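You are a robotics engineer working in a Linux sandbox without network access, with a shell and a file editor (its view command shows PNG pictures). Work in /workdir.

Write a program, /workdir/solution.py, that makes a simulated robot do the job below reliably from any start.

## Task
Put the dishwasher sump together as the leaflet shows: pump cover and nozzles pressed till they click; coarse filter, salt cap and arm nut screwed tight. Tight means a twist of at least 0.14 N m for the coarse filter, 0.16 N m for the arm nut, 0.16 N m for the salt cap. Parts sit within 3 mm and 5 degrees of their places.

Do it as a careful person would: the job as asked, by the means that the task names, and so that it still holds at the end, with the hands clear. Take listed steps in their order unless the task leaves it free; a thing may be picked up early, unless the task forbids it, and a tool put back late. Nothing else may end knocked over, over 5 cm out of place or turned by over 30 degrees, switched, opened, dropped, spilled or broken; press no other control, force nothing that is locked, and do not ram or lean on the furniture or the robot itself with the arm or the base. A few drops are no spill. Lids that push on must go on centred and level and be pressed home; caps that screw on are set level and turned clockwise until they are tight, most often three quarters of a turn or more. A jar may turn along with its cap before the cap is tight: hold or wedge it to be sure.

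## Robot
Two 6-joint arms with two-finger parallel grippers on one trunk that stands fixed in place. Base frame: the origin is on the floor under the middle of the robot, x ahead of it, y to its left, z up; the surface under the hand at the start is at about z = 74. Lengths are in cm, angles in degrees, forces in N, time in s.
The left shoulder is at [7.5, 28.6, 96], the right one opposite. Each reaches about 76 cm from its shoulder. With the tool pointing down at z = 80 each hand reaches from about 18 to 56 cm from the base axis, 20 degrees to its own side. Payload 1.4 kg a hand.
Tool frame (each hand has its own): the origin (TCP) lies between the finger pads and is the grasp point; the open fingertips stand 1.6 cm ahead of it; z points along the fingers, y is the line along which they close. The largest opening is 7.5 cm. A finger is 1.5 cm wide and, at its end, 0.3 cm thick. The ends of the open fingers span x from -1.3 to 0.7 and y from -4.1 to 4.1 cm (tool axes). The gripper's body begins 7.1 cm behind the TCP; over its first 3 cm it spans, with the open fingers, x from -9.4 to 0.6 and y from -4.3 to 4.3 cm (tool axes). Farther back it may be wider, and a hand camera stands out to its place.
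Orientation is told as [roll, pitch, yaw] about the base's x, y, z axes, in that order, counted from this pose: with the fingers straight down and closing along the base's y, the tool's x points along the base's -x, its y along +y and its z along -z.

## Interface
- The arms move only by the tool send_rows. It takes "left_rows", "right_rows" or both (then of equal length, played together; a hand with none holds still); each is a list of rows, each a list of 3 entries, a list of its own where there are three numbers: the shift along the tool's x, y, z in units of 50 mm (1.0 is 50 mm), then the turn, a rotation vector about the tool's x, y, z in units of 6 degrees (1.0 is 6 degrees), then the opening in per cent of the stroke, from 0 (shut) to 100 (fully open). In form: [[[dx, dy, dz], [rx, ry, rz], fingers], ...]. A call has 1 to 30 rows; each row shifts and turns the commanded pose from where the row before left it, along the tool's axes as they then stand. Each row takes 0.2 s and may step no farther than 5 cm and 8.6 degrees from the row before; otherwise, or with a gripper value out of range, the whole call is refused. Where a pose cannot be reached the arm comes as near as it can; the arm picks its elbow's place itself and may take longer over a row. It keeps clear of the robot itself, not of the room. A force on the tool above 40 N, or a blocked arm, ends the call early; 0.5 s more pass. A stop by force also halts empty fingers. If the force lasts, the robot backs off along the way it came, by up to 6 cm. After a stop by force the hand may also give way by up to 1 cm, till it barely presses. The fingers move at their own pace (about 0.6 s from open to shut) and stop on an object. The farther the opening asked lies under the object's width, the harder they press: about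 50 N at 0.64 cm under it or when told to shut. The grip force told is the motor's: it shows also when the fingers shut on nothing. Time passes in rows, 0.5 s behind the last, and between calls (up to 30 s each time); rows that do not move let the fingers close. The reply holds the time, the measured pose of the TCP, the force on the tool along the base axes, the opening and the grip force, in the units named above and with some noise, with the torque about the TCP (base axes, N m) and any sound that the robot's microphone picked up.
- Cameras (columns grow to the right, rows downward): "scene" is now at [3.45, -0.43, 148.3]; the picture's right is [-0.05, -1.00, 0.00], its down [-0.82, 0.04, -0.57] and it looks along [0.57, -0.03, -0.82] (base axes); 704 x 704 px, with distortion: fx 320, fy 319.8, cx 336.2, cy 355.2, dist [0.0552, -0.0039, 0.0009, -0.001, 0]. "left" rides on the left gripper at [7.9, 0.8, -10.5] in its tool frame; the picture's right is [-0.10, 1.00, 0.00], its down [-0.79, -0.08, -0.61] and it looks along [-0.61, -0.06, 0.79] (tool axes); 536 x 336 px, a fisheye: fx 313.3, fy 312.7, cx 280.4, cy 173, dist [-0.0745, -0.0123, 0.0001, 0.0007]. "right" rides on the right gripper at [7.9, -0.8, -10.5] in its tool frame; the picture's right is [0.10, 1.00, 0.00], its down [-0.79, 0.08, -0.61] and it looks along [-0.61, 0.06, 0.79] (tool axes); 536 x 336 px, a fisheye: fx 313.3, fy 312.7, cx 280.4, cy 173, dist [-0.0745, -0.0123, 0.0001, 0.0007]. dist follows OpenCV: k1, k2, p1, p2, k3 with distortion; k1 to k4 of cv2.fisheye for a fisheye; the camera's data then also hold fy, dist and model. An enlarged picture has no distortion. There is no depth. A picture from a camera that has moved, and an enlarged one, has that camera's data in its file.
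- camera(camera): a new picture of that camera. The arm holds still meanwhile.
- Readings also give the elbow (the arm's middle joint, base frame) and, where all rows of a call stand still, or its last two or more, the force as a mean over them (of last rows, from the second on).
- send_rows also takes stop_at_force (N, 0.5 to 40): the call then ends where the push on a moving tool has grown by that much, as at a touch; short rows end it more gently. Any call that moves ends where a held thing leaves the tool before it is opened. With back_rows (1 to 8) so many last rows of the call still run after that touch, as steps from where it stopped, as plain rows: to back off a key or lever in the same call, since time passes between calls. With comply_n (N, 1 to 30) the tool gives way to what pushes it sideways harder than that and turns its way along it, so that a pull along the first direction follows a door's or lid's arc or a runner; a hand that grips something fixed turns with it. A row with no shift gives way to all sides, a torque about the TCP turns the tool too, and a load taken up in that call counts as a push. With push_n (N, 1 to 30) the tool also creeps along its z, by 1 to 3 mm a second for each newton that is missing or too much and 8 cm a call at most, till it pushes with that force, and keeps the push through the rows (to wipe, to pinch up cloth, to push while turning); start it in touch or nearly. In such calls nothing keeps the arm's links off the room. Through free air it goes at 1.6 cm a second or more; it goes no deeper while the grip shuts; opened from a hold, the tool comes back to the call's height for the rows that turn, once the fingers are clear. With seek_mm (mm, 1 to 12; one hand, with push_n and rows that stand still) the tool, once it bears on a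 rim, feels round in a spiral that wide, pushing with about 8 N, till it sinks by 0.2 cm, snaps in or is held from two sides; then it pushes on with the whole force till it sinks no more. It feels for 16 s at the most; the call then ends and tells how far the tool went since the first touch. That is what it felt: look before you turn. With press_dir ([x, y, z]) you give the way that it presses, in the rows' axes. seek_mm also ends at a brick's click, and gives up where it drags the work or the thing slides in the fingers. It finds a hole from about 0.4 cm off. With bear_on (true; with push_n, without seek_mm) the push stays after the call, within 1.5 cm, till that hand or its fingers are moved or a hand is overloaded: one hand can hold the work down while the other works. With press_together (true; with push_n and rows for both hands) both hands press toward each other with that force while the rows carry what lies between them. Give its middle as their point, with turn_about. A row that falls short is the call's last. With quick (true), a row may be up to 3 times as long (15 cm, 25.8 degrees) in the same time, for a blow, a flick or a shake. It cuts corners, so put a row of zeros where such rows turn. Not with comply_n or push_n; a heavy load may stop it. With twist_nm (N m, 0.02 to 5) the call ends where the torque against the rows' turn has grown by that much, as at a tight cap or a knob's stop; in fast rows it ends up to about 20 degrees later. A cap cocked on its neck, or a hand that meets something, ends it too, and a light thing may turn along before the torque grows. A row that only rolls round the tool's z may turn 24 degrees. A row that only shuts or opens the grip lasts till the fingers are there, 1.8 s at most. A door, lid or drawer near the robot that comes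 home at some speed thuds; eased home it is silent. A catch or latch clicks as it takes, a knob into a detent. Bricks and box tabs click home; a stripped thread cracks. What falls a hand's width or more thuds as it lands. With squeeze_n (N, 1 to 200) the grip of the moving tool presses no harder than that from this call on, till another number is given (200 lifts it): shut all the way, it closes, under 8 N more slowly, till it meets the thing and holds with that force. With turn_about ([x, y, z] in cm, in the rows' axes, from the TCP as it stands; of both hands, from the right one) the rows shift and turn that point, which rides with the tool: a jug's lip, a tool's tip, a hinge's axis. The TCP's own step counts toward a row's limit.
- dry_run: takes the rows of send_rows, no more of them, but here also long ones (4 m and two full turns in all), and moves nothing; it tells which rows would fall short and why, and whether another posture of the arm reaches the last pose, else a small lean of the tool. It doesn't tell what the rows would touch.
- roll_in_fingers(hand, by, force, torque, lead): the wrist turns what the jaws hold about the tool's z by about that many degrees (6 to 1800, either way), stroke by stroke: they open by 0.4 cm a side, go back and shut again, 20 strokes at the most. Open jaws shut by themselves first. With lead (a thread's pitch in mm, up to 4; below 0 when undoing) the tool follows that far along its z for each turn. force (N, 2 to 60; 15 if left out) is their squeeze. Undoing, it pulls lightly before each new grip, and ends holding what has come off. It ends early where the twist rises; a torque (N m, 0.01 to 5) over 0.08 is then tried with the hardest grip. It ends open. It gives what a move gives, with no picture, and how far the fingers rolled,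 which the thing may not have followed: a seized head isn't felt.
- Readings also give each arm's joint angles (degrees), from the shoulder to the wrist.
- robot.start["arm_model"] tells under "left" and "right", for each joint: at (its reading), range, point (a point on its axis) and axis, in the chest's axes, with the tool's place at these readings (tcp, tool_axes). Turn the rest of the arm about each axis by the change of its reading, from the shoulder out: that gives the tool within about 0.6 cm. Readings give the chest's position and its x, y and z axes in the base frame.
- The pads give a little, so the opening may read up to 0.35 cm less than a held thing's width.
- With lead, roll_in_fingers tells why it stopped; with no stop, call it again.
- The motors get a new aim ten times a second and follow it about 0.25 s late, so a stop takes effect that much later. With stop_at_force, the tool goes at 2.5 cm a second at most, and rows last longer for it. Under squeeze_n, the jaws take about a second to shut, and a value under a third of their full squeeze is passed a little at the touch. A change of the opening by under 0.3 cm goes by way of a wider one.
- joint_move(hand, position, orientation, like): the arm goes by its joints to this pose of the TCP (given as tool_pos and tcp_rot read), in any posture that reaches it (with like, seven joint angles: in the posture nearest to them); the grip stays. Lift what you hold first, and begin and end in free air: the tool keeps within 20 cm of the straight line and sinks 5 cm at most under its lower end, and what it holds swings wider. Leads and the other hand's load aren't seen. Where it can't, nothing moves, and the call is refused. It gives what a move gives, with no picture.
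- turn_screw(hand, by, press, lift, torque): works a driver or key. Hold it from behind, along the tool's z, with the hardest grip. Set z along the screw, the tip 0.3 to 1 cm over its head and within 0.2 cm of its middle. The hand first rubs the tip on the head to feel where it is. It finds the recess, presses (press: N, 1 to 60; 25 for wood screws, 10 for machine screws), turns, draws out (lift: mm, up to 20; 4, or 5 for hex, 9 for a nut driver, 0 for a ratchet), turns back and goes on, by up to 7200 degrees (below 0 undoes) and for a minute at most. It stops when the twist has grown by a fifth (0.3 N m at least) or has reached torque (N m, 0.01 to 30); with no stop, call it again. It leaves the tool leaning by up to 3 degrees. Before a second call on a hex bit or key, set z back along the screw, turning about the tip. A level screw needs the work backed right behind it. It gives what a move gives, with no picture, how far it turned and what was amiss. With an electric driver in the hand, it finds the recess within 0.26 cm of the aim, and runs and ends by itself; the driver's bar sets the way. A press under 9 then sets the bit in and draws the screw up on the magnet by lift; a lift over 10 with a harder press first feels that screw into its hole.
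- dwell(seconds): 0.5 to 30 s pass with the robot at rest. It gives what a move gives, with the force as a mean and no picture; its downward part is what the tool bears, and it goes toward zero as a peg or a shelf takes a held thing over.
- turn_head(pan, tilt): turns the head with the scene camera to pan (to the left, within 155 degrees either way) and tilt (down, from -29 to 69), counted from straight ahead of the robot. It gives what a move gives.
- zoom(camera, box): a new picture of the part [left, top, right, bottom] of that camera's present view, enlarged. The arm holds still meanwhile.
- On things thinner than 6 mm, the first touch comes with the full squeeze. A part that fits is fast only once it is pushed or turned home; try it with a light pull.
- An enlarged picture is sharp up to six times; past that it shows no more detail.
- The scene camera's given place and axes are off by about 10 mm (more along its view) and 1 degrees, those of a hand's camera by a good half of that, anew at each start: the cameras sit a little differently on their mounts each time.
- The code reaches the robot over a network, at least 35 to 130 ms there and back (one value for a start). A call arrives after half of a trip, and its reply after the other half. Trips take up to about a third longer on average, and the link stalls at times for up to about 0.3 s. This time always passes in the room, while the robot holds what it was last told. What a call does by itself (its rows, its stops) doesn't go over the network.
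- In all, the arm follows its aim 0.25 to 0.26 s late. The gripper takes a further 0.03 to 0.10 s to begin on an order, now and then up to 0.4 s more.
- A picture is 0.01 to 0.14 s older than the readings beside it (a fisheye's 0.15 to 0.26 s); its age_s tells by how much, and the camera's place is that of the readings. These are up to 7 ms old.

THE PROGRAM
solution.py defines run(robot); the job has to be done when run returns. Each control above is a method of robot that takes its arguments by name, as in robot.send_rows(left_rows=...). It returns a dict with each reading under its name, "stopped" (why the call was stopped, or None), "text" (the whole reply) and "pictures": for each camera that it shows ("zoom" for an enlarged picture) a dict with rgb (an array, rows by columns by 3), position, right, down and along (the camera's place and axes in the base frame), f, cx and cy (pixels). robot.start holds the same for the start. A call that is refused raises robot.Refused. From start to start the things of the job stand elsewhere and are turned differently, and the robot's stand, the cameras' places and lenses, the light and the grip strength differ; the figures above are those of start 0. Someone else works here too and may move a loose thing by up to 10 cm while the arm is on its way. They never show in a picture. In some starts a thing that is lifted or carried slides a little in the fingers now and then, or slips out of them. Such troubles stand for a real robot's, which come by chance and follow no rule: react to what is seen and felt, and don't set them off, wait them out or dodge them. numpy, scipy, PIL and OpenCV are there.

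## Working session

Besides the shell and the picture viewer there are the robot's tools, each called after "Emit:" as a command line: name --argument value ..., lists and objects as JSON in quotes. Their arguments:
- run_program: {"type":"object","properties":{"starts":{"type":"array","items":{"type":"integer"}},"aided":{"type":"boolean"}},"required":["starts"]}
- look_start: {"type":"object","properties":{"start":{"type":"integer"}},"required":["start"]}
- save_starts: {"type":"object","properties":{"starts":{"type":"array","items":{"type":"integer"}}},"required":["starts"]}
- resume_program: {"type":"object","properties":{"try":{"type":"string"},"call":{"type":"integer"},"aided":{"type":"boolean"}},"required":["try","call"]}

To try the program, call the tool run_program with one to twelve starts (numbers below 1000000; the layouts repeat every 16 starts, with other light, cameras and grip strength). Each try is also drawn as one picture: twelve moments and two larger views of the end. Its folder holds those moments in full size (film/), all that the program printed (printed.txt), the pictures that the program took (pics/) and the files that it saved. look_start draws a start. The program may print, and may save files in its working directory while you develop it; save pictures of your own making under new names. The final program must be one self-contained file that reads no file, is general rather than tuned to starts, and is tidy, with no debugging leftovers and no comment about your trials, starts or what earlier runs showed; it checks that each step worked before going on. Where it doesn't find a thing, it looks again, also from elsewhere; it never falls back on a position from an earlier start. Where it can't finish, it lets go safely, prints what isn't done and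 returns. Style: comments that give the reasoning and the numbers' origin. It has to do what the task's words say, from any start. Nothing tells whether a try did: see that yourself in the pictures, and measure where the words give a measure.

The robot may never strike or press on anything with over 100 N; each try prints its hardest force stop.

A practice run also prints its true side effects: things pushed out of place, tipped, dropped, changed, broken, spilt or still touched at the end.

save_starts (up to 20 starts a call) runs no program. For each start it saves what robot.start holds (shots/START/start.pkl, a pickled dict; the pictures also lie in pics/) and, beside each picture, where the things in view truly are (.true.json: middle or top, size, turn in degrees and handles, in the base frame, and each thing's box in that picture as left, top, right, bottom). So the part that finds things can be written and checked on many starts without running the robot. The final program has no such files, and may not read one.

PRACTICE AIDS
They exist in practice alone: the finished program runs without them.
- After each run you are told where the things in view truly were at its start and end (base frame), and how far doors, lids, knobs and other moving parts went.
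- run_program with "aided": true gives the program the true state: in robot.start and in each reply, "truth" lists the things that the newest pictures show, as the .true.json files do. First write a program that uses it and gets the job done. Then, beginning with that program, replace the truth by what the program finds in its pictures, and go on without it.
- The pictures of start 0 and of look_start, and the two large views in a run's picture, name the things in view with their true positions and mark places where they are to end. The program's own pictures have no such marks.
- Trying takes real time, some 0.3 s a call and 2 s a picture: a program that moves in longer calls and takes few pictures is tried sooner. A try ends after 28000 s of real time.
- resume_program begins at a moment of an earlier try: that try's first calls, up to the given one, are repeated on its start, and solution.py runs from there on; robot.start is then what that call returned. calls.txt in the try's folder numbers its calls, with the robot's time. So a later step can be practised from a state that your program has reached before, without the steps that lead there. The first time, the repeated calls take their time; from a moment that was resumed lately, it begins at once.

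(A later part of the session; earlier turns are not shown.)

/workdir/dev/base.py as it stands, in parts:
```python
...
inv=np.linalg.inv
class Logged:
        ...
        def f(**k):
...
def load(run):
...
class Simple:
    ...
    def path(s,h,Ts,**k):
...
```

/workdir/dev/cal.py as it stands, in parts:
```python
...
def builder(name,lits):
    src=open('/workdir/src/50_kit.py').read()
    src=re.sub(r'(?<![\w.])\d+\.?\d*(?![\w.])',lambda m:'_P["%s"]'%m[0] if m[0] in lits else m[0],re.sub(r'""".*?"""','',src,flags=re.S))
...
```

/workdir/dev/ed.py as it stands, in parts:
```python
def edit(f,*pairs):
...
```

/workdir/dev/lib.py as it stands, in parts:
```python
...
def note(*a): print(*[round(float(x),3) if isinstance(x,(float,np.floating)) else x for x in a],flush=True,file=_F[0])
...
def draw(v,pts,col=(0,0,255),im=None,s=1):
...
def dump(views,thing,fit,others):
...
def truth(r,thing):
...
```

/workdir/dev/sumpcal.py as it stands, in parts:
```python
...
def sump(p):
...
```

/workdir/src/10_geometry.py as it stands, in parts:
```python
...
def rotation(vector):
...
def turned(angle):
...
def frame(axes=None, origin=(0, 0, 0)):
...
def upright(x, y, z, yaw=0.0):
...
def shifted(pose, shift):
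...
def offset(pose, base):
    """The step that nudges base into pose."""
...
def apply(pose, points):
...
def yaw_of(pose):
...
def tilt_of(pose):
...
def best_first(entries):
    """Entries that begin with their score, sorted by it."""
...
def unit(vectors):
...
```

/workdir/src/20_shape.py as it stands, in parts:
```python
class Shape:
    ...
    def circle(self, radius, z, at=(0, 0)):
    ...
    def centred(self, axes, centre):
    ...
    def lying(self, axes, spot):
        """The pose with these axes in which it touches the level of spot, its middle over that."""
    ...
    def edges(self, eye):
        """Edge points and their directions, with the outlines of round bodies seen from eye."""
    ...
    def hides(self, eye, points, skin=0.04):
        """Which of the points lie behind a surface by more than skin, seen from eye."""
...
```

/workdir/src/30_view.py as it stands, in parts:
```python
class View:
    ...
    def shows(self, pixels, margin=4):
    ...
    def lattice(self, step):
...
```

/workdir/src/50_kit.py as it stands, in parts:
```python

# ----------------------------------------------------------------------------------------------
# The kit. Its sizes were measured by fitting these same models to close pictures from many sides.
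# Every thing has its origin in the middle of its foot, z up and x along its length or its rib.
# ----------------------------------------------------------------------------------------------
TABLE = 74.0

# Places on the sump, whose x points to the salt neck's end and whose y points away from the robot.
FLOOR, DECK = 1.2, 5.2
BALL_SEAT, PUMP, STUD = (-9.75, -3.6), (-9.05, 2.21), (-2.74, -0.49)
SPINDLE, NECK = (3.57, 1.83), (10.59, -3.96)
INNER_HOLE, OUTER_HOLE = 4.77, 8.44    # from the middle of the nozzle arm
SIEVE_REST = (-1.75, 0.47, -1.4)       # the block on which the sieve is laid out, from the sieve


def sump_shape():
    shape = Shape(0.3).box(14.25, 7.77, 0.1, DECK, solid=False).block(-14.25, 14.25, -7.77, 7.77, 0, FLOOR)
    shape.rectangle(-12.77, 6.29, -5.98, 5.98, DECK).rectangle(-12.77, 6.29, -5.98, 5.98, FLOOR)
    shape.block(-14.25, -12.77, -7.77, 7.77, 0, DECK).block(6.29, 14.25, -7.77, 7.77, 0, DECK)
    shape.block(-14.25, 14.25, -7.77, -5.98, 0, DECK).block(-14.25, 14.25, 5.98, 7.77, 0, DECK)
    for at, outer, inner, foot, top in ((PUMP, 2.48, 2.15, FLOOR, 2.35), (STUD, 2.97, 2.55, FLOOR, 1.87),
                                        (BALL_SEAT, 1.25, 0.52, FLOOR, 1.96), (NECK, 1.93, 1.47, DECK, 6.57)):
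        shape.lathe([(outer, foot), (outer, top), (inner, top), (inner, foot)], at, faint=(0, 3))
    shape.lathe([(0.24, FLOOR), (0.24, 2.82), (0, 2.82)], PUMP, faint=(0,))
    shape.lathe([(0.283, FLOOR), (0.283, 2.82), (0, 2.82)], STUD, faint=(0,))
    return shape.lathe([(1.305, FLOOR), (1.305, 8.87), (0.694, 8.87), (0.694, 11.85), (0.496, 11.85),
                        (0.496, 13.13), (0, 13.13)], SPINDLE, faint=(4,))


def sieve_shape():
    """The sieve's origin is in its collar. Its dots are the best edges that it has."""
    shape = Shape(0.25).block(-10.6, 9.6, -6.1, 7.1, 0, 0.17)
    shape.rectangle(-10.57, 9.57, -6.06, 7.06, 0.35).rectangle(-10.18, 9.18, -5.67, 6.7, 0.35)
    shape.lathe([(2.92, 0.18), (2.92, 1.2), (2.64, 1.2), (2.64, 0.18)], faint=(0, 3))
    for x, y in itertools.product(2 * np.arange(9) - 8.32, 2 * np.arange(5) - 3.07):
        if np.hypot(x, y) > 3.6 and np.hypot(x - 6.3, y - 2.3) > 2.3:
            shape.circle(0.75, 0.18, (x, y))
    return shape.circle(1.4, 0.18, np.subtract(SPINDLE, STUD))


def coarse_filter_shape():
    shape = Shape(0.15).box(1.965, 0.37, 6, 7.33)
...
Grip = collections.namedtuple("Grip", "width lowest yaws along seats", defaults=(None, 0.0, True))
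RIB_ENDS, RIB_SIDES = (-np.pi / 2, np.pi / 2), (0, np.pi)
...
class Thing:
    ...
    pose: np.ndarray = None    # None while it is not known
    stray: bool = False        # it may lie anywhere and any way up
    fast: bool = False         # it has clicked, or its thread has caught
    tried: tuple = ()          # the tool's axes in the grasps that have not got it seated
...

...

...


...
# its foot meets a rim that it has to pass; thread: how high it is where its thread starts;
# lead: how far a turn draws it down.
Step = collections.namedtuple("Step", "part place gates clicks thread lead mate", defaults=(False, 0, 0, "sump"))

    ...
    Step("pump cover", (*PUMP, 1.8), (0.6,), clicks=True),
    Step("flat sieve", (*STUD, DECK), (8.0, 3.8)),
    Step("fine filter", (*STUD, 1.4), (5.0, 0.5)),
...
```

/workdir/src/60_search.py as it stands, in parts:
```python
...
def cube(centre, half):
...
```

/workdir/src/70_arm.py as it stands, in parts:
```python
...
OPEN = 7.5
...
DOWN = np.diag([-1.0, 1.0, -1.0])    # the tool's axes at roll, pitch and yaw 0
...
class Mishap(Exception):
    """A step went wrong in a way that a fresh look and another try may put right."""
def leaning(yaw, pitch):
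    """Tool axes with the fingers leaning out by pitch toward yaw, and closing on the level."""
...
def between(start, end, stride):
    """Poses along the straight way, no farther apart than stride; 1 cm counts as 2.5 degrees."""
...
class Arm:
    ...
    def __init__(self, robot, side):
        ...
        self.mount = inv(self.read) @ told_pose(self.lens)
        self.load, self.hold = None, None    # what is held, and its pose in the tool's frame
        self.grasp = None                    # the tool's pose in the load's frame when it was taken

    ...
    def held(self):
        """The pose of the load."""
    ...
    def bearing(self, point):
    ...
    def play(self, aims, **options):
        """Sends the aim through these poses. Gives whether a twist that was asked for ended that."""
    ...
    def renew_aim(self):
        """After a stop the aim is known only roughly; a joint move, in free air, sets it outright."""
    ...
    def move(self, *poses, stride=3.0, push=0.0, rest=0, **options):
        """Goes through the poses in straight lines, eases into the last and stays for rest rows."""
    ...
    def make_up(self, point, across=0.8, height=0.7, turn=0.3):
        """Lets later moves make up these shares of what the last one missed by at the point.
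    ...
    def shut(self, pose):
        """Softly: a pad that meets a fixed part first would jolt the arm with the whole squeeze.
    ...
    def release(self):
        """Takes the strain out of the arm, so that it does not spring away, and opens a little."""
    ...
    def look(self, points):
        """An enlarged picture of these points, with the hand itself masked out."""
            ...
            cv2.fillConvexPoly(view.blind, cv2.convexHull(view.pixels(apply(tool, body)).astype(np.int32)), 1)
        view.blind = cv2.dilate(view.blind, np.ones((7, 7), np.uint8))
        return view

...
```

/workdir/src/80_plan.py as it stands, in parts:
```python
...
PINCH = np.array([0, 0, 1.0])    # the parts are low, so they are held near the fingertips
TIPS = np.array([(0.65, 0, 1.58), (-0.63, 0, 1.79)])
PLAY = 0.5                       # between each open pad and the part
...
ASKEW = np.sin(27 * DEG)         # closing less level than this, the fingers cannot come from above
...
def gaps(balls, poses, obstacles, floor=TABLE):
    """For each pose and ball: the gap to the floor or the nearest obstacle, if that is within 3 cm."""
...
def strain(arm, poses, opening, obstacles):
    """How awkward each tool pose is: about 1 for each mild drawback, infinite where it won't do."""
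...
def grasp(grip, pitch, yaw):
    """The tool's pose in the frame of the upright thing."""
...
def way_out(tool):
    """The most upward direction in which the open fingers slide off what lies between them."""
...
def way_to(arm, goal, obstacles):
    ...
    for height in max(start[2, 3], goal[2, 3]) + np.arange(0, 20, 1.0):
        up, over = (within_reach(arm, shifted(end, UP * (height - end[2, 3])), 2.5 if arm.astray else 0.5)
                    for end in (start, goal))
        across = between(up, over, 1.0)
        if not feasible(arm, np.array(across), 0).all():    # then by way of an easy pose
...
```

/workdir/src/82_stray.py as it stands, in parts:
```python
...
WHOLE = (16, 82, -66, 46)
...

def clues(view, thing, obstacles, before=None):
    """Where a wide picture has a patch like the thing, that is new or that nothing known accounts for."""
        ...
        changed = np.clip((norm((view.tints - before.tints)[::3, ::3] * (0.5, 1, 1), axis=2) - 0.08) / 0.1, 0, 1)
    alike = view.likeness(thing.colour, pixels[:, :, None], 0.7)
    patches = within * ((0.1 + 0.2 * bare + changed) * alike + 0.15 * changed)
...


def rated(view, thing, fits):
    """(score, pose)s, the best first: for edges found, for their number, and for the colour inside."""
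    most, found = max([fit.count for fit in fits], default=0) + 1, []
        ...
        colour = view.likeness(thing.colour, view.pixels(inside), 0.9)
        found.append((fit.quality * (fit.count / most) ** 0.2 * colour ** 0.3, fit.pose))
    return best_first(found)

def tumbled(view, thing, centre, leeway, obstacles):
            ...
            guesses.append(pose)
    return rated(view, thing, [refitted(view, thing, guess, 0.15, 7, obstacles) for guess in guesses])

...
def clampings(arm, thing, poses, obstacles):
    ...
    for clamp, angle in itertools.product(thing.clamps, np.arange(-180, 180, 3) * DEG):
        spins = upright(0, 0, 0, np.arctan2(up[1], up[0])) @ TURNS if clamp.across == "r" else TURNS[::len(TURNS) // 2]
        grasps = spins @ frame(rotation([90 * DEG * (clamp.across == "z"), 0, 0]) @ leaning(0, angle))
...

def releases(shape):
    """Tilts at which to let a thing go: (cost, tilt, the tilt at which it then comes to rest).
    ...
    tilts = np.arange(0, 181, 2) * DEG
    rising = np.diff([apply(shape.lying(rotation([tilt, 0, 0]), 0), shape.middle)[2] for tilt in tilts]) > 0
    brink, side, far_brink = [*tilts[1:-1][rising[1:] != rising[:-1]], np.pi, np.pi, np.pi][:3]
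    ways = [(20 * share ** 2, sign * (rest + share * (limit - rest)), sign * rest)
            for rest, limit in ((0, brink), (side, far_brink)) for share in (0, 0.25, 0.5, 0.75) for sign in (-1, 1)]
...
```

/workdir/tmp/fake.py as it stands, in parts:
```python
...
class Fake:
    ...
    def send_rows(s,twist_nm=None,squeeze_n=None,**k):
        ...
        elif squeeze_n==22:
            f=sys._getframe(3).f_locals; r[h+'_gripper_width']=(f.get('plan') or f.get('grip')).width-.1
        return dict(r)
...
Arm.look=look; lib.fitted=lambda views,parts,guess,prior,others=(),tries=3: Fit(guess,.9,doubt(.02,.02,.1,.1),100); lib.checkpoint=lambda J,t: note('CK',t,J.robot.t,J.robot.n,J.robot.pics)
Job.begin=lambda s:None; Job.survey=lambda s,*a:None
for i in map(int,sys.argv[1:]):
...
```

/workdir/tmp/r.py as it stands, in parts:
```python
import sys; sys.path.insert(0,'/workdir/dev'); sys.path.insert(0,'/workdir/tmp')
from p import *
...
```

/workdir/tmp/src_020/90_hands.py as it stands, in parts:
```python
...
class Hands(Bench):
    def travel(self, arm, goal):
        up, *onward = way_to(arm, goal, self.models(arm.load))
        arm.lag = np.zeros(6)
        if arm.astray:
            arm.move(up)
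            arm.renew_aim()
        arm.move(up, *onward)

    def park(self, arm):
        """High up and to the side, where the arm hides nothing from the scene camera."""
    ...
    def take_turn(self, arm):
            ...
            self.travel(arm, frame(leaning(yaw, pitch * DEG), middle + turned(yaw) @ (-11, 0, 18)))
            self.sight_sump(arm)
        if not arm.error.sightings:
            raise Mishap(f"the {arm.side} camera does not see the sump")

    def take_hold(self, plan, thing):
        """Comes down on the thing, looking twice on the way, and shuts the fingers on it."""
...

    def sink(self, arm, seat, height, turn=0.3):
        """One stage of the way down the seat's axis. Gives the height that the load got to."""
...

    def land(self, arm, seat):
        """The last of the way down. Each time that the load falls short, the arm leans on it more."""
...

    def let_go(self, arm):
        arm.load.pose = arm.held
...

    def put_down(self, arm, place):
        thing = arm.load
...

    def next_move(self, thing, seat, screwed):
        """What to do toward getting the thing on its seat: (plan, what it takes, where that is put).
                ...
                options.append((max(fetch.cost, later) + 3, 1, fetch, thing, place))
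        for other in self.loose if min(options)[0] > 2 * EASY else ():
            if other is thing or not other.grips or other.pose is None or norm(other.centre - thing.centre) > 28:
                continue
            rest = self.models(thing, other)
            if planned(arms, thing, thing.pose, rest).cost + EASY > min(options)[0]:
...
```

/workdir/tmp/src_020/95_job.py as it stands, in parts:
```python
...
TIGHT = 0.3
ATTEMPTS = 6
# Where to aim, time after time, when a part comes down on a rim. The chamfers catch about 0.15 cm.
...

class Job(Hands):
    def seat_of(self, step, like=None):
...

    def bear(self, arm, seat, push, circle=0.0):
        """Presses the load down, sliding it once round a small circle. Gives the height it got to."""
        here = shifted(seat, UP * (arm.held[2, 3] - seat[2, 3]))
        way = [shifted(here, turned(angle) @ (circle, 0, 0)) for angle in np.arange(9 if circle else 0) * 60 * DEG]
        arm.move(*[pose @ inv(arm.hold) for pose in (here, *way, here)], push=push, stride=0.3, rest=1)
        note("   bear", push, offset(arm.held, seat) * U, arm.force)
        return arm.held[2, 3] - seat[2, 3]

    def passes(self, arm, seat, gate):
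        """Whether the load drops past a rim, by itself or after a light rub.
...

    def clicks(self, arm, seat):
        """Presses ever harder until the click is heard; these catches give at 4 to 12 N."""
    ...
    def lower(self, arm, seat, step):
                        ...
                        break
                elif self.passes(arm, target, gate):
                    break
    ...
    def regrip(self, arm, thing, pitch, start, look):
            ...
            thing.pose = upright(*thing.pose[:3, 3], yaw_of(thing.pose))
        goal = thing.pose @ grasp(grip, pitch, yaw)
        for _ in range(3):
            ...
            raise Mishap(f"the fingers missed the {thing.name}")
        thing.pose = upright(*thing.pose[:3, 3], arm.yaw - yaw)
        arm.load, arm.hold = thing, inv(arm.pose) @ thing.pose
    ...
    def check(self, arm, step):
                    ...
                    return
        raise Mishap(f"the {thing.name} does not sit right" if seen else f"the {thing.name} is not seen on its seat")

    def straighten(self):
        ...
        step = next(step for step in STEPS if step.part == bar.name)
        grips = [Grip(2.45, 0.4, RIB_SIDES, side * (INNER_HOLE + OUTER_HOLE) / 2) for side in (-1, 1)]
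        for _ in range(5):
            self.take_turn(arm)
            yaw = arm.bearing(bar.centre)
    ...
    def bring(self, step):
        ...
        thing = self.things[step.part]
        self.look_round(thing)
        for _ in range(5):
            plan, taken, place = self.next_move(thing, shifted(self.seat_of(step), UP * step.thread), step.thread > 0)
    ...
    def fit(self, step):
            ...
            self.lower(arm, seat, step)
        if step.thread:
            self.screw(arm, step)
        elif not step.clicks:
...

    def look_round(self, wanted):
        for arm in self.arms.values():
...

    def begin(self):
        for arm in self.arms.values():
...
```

```bash
cd /workdir && python - <<'EOF'
import sys; sys.path.insert(0,'/workdir/dev')
from ed import *
between('82_stray.py','''        spins = upright(0, 0, 0, np.arctan2''','def releases','''        if clamp.across == "r":
            grasps = upright(0, 0, 0, np.arctan2(up[1], up[0])) @ TURNS @ frame(leaning(0, angle))
        else:
            quarter = rotation([90 * DEG * (clamp.across == "z"), 0, 0])
            grasps = np.array([frame(quarter @ leaning(yaw, angle)) for yaw in RIB_SIDES])
        rise = up @ grasps[:, :3, :3]
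        origins = (clamp.along, 0, clamp.height) - grasps[:, :3, :3] @ PINCH
        short = np.maximum(floor - origins @ up - (rise @ TIPS.T).min(1), 0)    # of the fingertips' room
        grasps[:, :3, 3] = origins + short[:, None] * up
        grasps = grasps[(np.abs(rise[:, 1]) < (0.05 if clamp.across == "r" else ASKEW)) & (rise[:, 2] < -0.35)]
        # No wider part of the thing may come between the fingers.
        x, y, z = np.moveaxis((points - grasps[:, None, :3, 3]) @ grasps[:, :3, :3], -1, 0)
        grasps = grasps[~((np.abs(y) > clamp.width / 2 + 0.15) & (z < 1.9) & (x < 1) & (x > z - 2.8)).any(1)]
        if not len(grasps):
            continue
        tools = (poses[None] @ grasps[:, None]).reshape(-1, 4, 4)
        costs = strain(arm, tools, clamp.width + 2 * PLAY, obstacles).reshape(len(grasps), -1)
        for index in np.argsort(costs.min(1))[:2]:
            if costs[index].min() < np.inf:
                yield clamp, grasps[index], costs[index]


''')
between('82_stray.py','''    rising = np.diff(''','''    ways = [(20''','''    heights = np.array([apply(shape.lying(rotation([tilt, 0, 0]), 0), shape.middle)[2] for tilt in tilts])
    turning = np.flatnonzero(np.diff(np.diff(heights) > 0)) + 1
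    brink, side, far_brink = tilts[[turning[0], turning[heights[turning].argmin()], turning[-1]]]
''')
edit('50_kit.py','''    stray: bool = False        # it may lie anywhere and any way up
''','''    stray: bool = False        # it is not known to stand upright
''')
# ---- hands
between('90_hands.py','    def travel(','    def park(','''    def travel(self, arm, goal):
        arm.lag = np.zeros(6)
        if arm.astray:
            with contextlib.suppress(Mishap):
                arm.move(within_reach(arm, shifted(arm.pose, 4 * UP), 2.5))
            arm.renew_aim()
        arm.move(*way_to(arm, goal, self.models(arm.load)))

''')
edit('80_plan.py','''        up, over = (within_reach(arm, shifted(end, UP * (height - end[2, 3])), 2.5 if arm.astray else 0.5)
                    for end in (start, goal))
''','''        up, over = (within_reach(arm, shifted(end, UP * (height - end[2, 3])), 0.5) for end in (start, goal))
''')
between('90_hands.py','    def take_hold(','    def sink(','''    def close_on(self, arm, thing, goal, width):
        """Brings the open fingers the last of the way and shuts them.

        If they hold something too wide, that is what lies under the grip, and they try a little higher."""
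        opening = arm.opening
        for higher in (0, 0.2, 0.4):
            target = shifted(goal, UP * higher)
            for _ in range(3):
                arm.make_up(target[:3, 3], turn=0.5)
                arm.move(target, stride=0.2)
                if np.abs(offset(arm.pose, target)[:3]).max() < 0.16:
                    break
            arm.shut(target)
            note("  shut", arm.width, width, _, offset(arm.pose, goal) * U)
            if arm.width < width - 0.5:
                break
            if arm.width < width + (0.4 if thing.stray else 0.1):
                return
            arm.opening = opening
            arm.play([arm.aim])
        raise Mishap(f"the fingers missed the {thing.name}")

    def take_hold(self, plan, thing):
        """Comes down on the thing, looking twice on the way, and shuts the fingers on it."""
        if not plan.arm:
            raise Mishap(f"no hand can get at the {thing.name}")
        arm, wide = plan.arm, plan.width + 2 * PLAY
        self.take_turn(arm)
        thing.tried += ((thing.pose @ plan.grasp)[:3, :3],)

        def over(height):
            return within_reach(arm, shifted(thing.pose @ plan.grasp, way_out(thing.pose @ plan.grasp) * height))

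        depth = min(apply(thing.pose, thing.shape.hull)[:, 2].max() - apply(over(0), TIPS)[:, 2].min(), 4)
        arm.opening = min(OPEN, wide + 2)
        self.travel(arm, over(depth + 2))
        for margin, height, opening, turn in ((1.5, depth + 0.6, wide + 2, 0.7), (0.4, min(depth, 0.5), wide, 0.3)):
            if not self.sight_loose(arm, thing, margin):
                # The first time it has most likely been moved; the second, it does not lie as was thought.
                thing.stray |= len(thing.tried) > 1 and thing in self.loose
                raise Mishap(f"the {thing.name} is not where it was")
            arm.make_up(over(0)[:3, 3], turn=turn)
            arm.opening = min(OPEN, opening)
            arm.move(over(height), stride=0.3)
        self.close_on(arm, thing, over(0), plan.width)
        arm.load, arm.hold, arm.grasp = thing, inv(arm.pose) @ thing.pose, plan.grasp

    def lift(self, arm, height):
        way = UP if arm.load else way_out(arm.pose)
        arm.move(within_reach(arm, shifted(arm.pose, way * height)), stride=0.7, squeeze_n=200)

    def pick(self, plan, thing):
        note("PICK", thing.name, plan.arm.side, plan.cost, np.arccos(-(thing.pose @ plan.grasp)[2, 2]) / DEG, thing.pose[:3, 3])
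        self.take_hold(plan, thing)
        self.lift(plan.arm, 2.5)
        self.sight_load(plan.arm)
        thing.stray = False

''')
between('90_hands.py','    def land(','    def let_go(','''    def bear(self, arm, seat, push, circle=0.0):
        """Presses the load down, sliding it once round a small circle. Gives the height it got to."""
        here = shifted(seat, UP * (arm.held[2, 3] - seat[2, 3]))
        way = [shifted(here, turned(angle) @ (circle, 0, 0)) for angle in np.arange(9 if circle else 0) * 60 * DEG]
        arm.move(*[pose @ inv(arm.hold) for pose in (here, *way, here)], push=push, stride=0.3, rest=1)
        note("   bear", push, offset(arm.held, seat) * U, arm.force)
        return arm.held[2, 3] - seat[2, 3]

''')
between('90_hands.py','    def put_down(','    def next_move(','''    def open_spot(self, arm, thing):
        """A spot on the mat with room all round it, where the hand can lean every way."""
        spots = grid(STAGING, 2.5)
        room = gaps(np.c_[spots + UP, np.full(len(spots), 13)], [np.eye(4)], self.models(thing), -np.inf)[0]
        return spots[np.argmax(np.minimum(room, 3) - 0.3 * np.abs(norm((spots - arm.base)[:, :2], axis=1) - 38))]

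    def put_down(self, arm, place):
        thing, shape = arm.load, arm.load.shape
        note("PUT", thing.name, place[:3, 3], yaw_of(place) / DEG, tilt_of(place) / DEG)
        self.travel(arm, shifted(place, UP * 2.5) @ inv(arm.hold))
        if not thing.stray:
            self.sight_load(arm)
        self.sink(arm, place, 1.3, turn=0.8)
        height = self.sink(arm, place, 0.5)
        # So far from the last sighting the table's height is unsure by half a centimetre: it is felt for.
        for _ in range(5):
            before, height = height, self.bear(arm, place, 2.5)
            if before - height < 0.08 and height < 0.4 or height < -0.7:
                break
        self.let_go(arm)
        if thing.stray or tilt_of(place) > 10 * DEG:
            # It has toppled into place, and is looked for afresh.
            thing.stray = True
            return
        thing.pose = shape.lying(turned(yaw_of(place)), np.array([*thing.centre[:2], TABLE]))
        if not self.sight_loose(arm, thing, 0.8):
            thing.stray = True
            raise Mishap(f"the {thing.name} did not stay where it was put")

''')
edit('90_hands.py','''        for other in self.loose if min(options)[0] > 2 * EASY else ():
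            if other is thing or not other.grips or other.pose is None or norm(other.centre - thing.centre) > 28:
                continue
''','''        for arm in arms if thing.stray and min(options)[0] > 2 * EASY else ():
            plan, place = righting(arm, thing, self.open_spot(arm, thing), others)
            options.append((plan.cost, len(options), plan, thing, place))
        for other in self.loose if min(options)[0] > 2 * EASY else ():
            if other is thing or not other.grips or other.pose is None or norm(other.centre - thing.centre) > 28:
                continue
''')
open('/workdir/src/92_finder.py','w').write('''

# ----------------------------------------------------------------------------------------------
# Looking for a part that the survey has not found.
# ----------------------------------------------------------------------------------------------
# In the sump's frame: behind it and inside its near wall, which the scene camera cannot see, then
# the rest of the mat.
LOOKOUTS = [(x, y, 2) for x in (-8, 8, 30, -30, 48) for y in (10, -4, -18)]


class Finder(Hands):
    def look_at(self, centre, size):
        """Yields an arm, at each of two places from which its camera sees that centre."""
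        for arm in sorted(self.arms.values(), key=lambda arm: norm(centre - arm.base)):
            poses = viewpoints(arm, centre, size, self.models())
            if len(poses) == 2:
                self.take_turn(arm)
                for pose in poses:
                    arm.opening = OPEN
                    self.travel(arm, pose)
                    yield arm
                return

    def wide_views(self, thing, views):
        """Yields (picture, an earlier one like it if there is one, the means to enlarge a part of it)s."""
        yield [(view, thing.backdrop and thing.backdrop[side], self.scene_view) for side, view in views.items()]
        for centre in apply(self.sump.pose, LOOKOUTS):
            for arm in itertools.islice(self.look_at(centre, 11), 1):
                yield [(arm.look(cube(centre, (12, 12, 0))), None, arm.look)]

    def confirmed(self, thing, guess):
        """The thing's pose, if close pictures from two sides agree on one near the guess."""
        shape, found = thing.shape, None
        centre = apply(guess, shape.middle)
        for arm in self.look_at(centre, shape.size):
            if norm(centre - self.sump.centre) < 18:
                self.sight_sump(arm)
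            view, others = arm.look(cube(centre, 0.7 * shape.size + 1.2)), self.models()
            if found is None:
                found = tumbled(view, thing, centre, 1.3, others)
                found = best_first(found + rated(view, thing, [refitted(view, thing, guess, 0.6, 5, others)]))[:6]
            else:
                again = rated(view, thing, [refitted(view, thing, pose, 0.5, 3, others) for _, pose in found])
                found = best_first([((first[0] * second[0]) ** 0.5, second[1]) for first, second in zip(found, again)])
            stray_note(self, "hand", view, thing, centre, found)    #dev
            if not found or found[0][0] < 0.5:
                return None
        return found and settled(thing, found[0][1], UP, self.models(), 1.0)

    def find_stray(self, thing, views):
        shape, dismissed = thing.shape, []
        for group in self.wide_views(thing, views):
            others, guesses = self.models(), []
            for view, before, enlarge in group:
                for centre in clues(view, thing, others, before):
                    close = enlarge(cube(centre, shape.size + 1))
                    close.mat = view.mat
                    found = tumbled(close, thing, centre, 0.8 + 0.3 * shape.size, others)
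                    stray_note(self, "clue", close, thing, centre, found, view, before)    #dev
                    for score, pose in found[:1]:
                        guesses.append((score, settled(thing, pose, unit(view.pose[:3, 3] - centre), others, 4)))
                    if found and found[0][0] > 0.7:
                        break
            for score, guess in best_first(guesses)[:3]:
                if score > 0.42 and all(norm((guess - old)[:3, 3]) > 1 for old in dismissed):
                    pose = self.confirmed(thing, guess)
                    if pose is not None:
                        return pose
                    dismissed.append(guess)
        raise Mishap(f"the {thing.name} is not to be found")

    def locate(self, thing):
        """Brings up to date where the loose things are, and this one above all."""
        for arm in self.arms.values():
            self.park(arm)
        if thing.stray:
            thing.pose = None
        views = self.survey()
        if thing.pose is None:
            pose = self.find_stray(thing, views)
            centre = apply(pose, thing.shape.middle)
            if thing.name == "thrust ring" and pose[2, 2] < 0:    # it is the same on both sides
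                pose = pose @ frame(DOWN)
            thing.stray = tilt_of(pose) > 4 * DEG and not thing.shape.spheres
            thing.pose = thing.shape.centred(pose if thing.stray else turned(yaw_of(pose)), centre)
            thing.tried = ()
            note("FOUND", thing.name, thing.centre, tilt_of(thing.pose) / DEG, truth(self.robot.last, thing))
''')
edit('82_stray.py','''"""(score, pose)s, the best first: for edges''','''"""(score, pose)s: for edges''','''fit.pose))
    return best_first(found)''','''fit.pose))
    return found''','''    return rated(view, thing, [refitted(view, thing, guess, 0.15, 7, obstacles) for guess in guesses])''','''    return best_first(rated(view, thing, [refitted(view, thing, guess, 0.15, 7, obstacles) for guess in guesses]))''')
edit('70_arm.py','''        view.blind = cv2.dilate(view.blind, np.ones((7, 7), np.uint8))
''','''        view.blind, view.mat = cv2.dilate(view.blind, np.ones((7, 7), np.uint8)), self.mat
''','''        self.load, self.hold = None, None ''','''        self.mat = None               # the mat's tints, as this camera sees them
        self.load, self.hold = None, None ''')
between('82_stray.py','def clues(','''    alike = view''','''def mat_in(view, obstacles):
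    """For every third pixel: whether its ray ends on the mat, and whether nothing known lies over that."""
    pixels = view.lattice(3)
    ground = view.ground(pixels, TABLE)
    within = ((ground[..., :2] > WHOLE[::2]) & (ground[..., :2] < WHOLE[1::2])).all(-1) & view.shows(pixels)
    bare = within.copy()
    for shape, pose in obstacles:
        bare[bare] = ~shape.hides(apply(inv(pose), view.pose[:3, 3]), apply(inv(pose), ground[bare]))
    return within, bare


def mat_tints(view, obstacles):
    """Of the bare pixels the greener half is surely mat; the rest may be the leaflet."""
    tints = view.tints[::3, ::3][mat_in(view, obstacles)[1]]
    return np.median(tints[tints[:, 1] <= np.median(tints[:, 1])], axis=0)


def clues(view, thing, obstacles, before):
    """Where a wide picture has a patch like the thing, that is new or that nothing known accounts for."""
    pixels, (within, bare) = view.lattice(3), mat_in(view, obstacles)
    if not within.any():
        return []
    change = norm((view.tints - (before or view).tints)[::3, ::3] * (0.5, 1, 1), axis=2)
    changed = np.clip((change - 0.08) / 0.1, 0, 1)    # the cameras' grain stays under 0.08
''')
edit('90_hands.py','''            self.sight_sump(arm)
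        if not arm.error''','''            self.sight_sump(arm)
            if arm.mat is None:
                arm.mat = mat_tints(arm.look(cube(middle, (16, 16, 0))), self.models())
        if not arm.error''')
# ---- job
edit('95_job.py','class Job(Hands)','class Job(Finder)','ATTEMPTS = 6','ATTEMPTS = 8')
between('95_job.py','    def bear(','    def clicks(','''    def passes(self, arm, seat, gate, step):
        """Whether the load drops past a rim, by itself or after a light rub.

        A rim under 0.5 cm high is lost in the doubt of the readings, and is left to the last look."""
        def under(limit):
            if any(step.hole):    # caught off its middle, it tips in the fingers and does not stop the hand
                self.sight_load(arm)
            note("   hole", apply(arm.held, step.hole)[2] - seat[2, 3])
            return apply(arm.held, step.hole)[2] - seat[2, 3] < limit

        if under(gate - 0.35):
            return True
        self.sink(arm, seat, max(gate - 0.6, -0.1))
        if under(gate - 0.35):
            return True
        self.bear(arm, seat, 1.2 if any(step.hole) else 2.5, 0.25)
        return under(max(gate - 0.35, 0.5))

    def land(self, arm, seat):
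        """The last of the way down. Each time that the load falls short, the arm leans on it more."""
        if arm.held[2, 3] - seat[2, 3] > 0.9:
            self.sink(arm, seat, 0.6)
            if self.sink(arm, seat, 0.3) > 1.2:
                raise Mishap(f"the {arm.load.name} sticks on its way down")
        for _ in range(3):
            if self.sink(arm, seat, -0.15) < 0.12:
                break

''')
edit('95_job.py','self.passes(arm, target, gate)','self.passes(arm, target, gate, step)')
between('95_job.py','''        goal = thing.pose @ grasp(grip, pitch, yaw)''','''        thing.pose = upright(*thing.pose[:3, 3], arm.yaw''','''        self.close_on(arm, thing, thing.pose @ grasp(grip, pitch, yaw), grip.width)
''')
edit('95_job.py','''        raise Mishap(f"the {thing.name} does not sit right" if''','''        thing.stray = not (seen and thing.fast)
        raise Mishap(f"the {thing.name} does not sit right" if''',
'Grip(2.45, 0.4, RIB_SIDES','Grip(2.55, 0.4, RIB_SIDES','''        for _ in range(5):
            self.take_turn(arm)''','''        for _ in range(7):
            self.take_turn(arm)''')
between('95_job.py','''        self.look_round(thing)
        for _ in range(5)''','''        if step.thread:
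            self.screw''','''        for _ in range(6):
            plan, taken, place = self.next_move(thing, shifted(self.seat_of(step), UP * step.thread), step.thread > 0)
            self.pick(plan, taken)
            if place is None:
                return plan.arm, self.seat_of(step, plan.seat)
            self.put_down(plan.arm, place)
            taken.tried = ()
            if taken.stray:
                self.locate(taken)
        raise Mishap(f"the {thing.name} cannot be taken so that it can be seated")

    def fit(self, step):
        thing = self.things[step.part]
        self.locate(thing)
        thing.fast &= norm((thing.pose - self.seat_of(step))[:3, 3]) < 1.2
        if thing.fast:
            plan = planned(self.arms.values(), thing, thing.pose, self.models(thing))
            arm = plan.arm
            self.take_hold(plan, thing)
            thing.stray = False
            if step.clicks:
                self.bear(arm, self.pressed_seat(step, thing.pose), 9)
        else:
            arm, seat = self.bring(step)
            self.lower(arm, seat, step)
''')
between('95_job.py','    def look_round(','    def begin(','''    def set_aside(self, arm):
        """Puts down on the mat what the hand still carries, upright if it sits in the fingers so."""
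        thing = arm.load
        arm.lag = np.zeros(6)
        self.lift(arm, 3)
        try:
            self.sight_load(arm)
            place = self.free_place(arm, thing, inv(arm.hold), arm.width)[1]
        except Mishap:
            thing.stray, place = True, None
        if arm.width < 0.2:
            thing.pose = arm.load = None
            return
        if place is None:
            spot = self.open_spot(arm, thing)
            place = thing.shape.lying(frame(leaning(arm.bearing(spot), 15 * DEG)) @ arm.hold, spot)
        self.put_down(arm, place)

    def clear_hands(self):
        """Leaves both hands empty and parked."""
        for arm in self.arms.values():
            if arm.load and not arm.load.fast and arm.load in self.loose:
                self.set_aside(arm)
            if arm.opening == 0:
                arm.release()
            self.park(arm)

''')
edit('50_kit.py','''# lead: how far a turn draws it down.
Step = collections.namedtuple("Step", "part place gates clicks thread lead mate", defaults=(False, 0, 0, "sump"))''','''# lead: how far a turn draws it down; hole: the point of the part that meets the rims.
Step = collections.namedtuple("Step", "part place gates clicks thread lead mate hole",
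                              defaults=(False, 0, 0, "sump", (0, 0, 0)))''','(8.0, 3.8)),','(8.0, 3.8), hole=(*np.subtract(SPINDLE, STUD), 0)),')
s=open('/workdir/dev/lib.py').read()
if 'stray_note' not in s: open('/workdir/dev/lib.py','a').write('''
def packed(v): return v and dict(png=cv2.imencode('.png',v.rgb)[1],f=v.f,c=v.centre,pose=v.pose,blind=cv2.imencode('.png',v.blind)[1],mat=v.mat)
def stray_note(J,kind,v,thing,centre,found,wide=None,before=None):
    T=truth(J.robot.last,thing); T=sorted(T,key=lambda t:norm(t[0]-centre))[:1]
    note('  ',kind,J.robot.n,centre,*['%.2f%s%d'%(s,np.round(apply(p,thing.shape.middle),1),tilt_of(p)/DEG) for s,p in found[:3]],'true',[(t[0],t[2]) for t in T])
    im=draw(v,v.edges([(thing.shape,found[0][1])],J.models())[0]) if found else v.rgb[...,::-1]
    cv2.imwrite(f'stray_{J.robot.n:04d}_{kind}.jpg',im)
    with open('stray.pkl','ab') as f: pickle.dump(dict(n=J.robot.n,kind=kind,name=thing.name,view=packed(v),wide=packed(wide),before=packed(before),centre=centre,found=found,truth=T,others={t.name:t.pose for t in J.things.values() if t.pose is not None}),f)
''')
edit('/workdir/tmp/fake.py',"(f.get('plan') or f.get('grip')).width-.1","f['width']-.1","Job.begin=","lib.mat_tints=lambda *a:0\nJob.begin=")
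EOF
python dev/build.py tmp/x.py; python tmp/r.py | tail -12; python tmp/p.py 0 6 10; python tmp/fake.py 5 15
```

```text
unused []
undefined ['trouble']
long [(581, 123), (582, 124), (872, 125), (898, 122), (1267, 121), (1624, 121), (1950, 123), (2006, 121)] 2108 lines
nozzle arm [0, 14, 27, 40, 76, 87, 98, 109]
   76 0 [(35, 17, 63, 27)] 3
   76 1.5 [(35, 14, 63, 27)] 4
   180 0 [(80, 18, 72, 109), (32, 23, 64, 27)] 6
arm nut [0, 20, 40, 60, 90, 96, 103, 110]
   90 0 [(9, 30, 20, 40)] 2
   90 1.5 [(7, 9, 41, 40)] 1
   180 0 [(23, 33, 50, 96), (7, 18, 32, 40)] 3
green nozzle 1 [0, 6, 11, 16, 90, 106, 121, 136]
   90 0 [(7, 33, 52, 6)] 2
   90 1.5 [(22, 9, 9, 90), (7, 33, 52, 6)] 4
   180 0 [(25, 51, 23, 106), (7, 51, 33, 5)] 4
0 bal:r5/21 imp:r2/27 cov:l2/27 sie:l3/27 fin:l3/33 coa:Fl6/45 coa:l2/30 [30. 10.] cap:Fr7/45 cap:r2/15 [14. 70.] rin:r4/18 arm:r2/30 nut:r2/21 [22. 70.] gre:r4/24 gre:r4/18 yel:r4/27 yel:r4/18 3.7
-80 0.1 right; -40 0.7 right; -20 4.4 right; -5 3.1 right; 5 4.3 right; 20 6.1 left; 40 1.8 left; 6 bal:r5/21 imp:r2/27 cov:l2/27 sie:l3/27 fin:l4/36 coa:l3/30 cap:r7/36 rin:r4/18 arm:r1/18 nut:r2/21 gre:r6/21 gre:r4/18 yel:r6/24 yel:r4/15 1.0
10 bal:r5/21 imp:r2/27 cov:l2/30 sie:l3/27 fin:l6/36 coa:l4/36 cap:Fr14/54 cap:r2/15 rin:r4/18 arm:r1/21 nut:r2/21 gre:r4/24 gre:r4/15 yel:r6/24 yel:r4/18 2.8
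The sump is put together.
5 1328.9999999999948 664 201
The sump is put together.
15 1354.999999999993 681 206
```

```bash
cd /workdir && ls && wc -l src/* dev/*.py && cat solution.py | head -30 && ls runs | tail -15
```

```text
__pycache__
dev
mont.py
pics
runs
shots
solution.py
src
start0
tmp
    19 src/00_head.txt
    72 src/10_geometry.py
   157 src/20_shape.py
   133 src/30_view.py
   100 src/40_fit.py
   158 src/50_kit.py
    79 src/60_search.py
   263 src/70_arm.py
   175 src/80_plan.py
   194 src/82_stray.py
   185 src/85_bench.py
   203 src/90_hands.py
    87 src/92_finder.py
   315 src/95_job.py
    76 dev/base.py
    17 dev/bias.py
    17 dev/bias2.py
    15 dev/bias3.py
    20 dev/build.py
    48 dev/cal.py
    18 dev/cal2.py
    12 dev/ed.py
    25 dev/fingercal.py
    41 dev/fingercal2.py
     4 dev/full.py
    15 dev/l.py
    61 dev/lib.py
    10 dev/m.py
    10 dev/n.py
    73 dev/partcal.py
    12 dev/plot.py
     9 dev/sceneviews.py
    51 dev/sumpcal.py
  2674 total
import sys; sys.path.insert(0,'/workdir/dev')
from lib import *
def run(robot):
    make(Job,robot).run()
019_start22
019_start23
019_start25
019_start27
019_start28
019_start29
019_start42
020_start18
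020_start20
020_start21
020_start22
020_start23
020_start25
020_start26
020_start28
```

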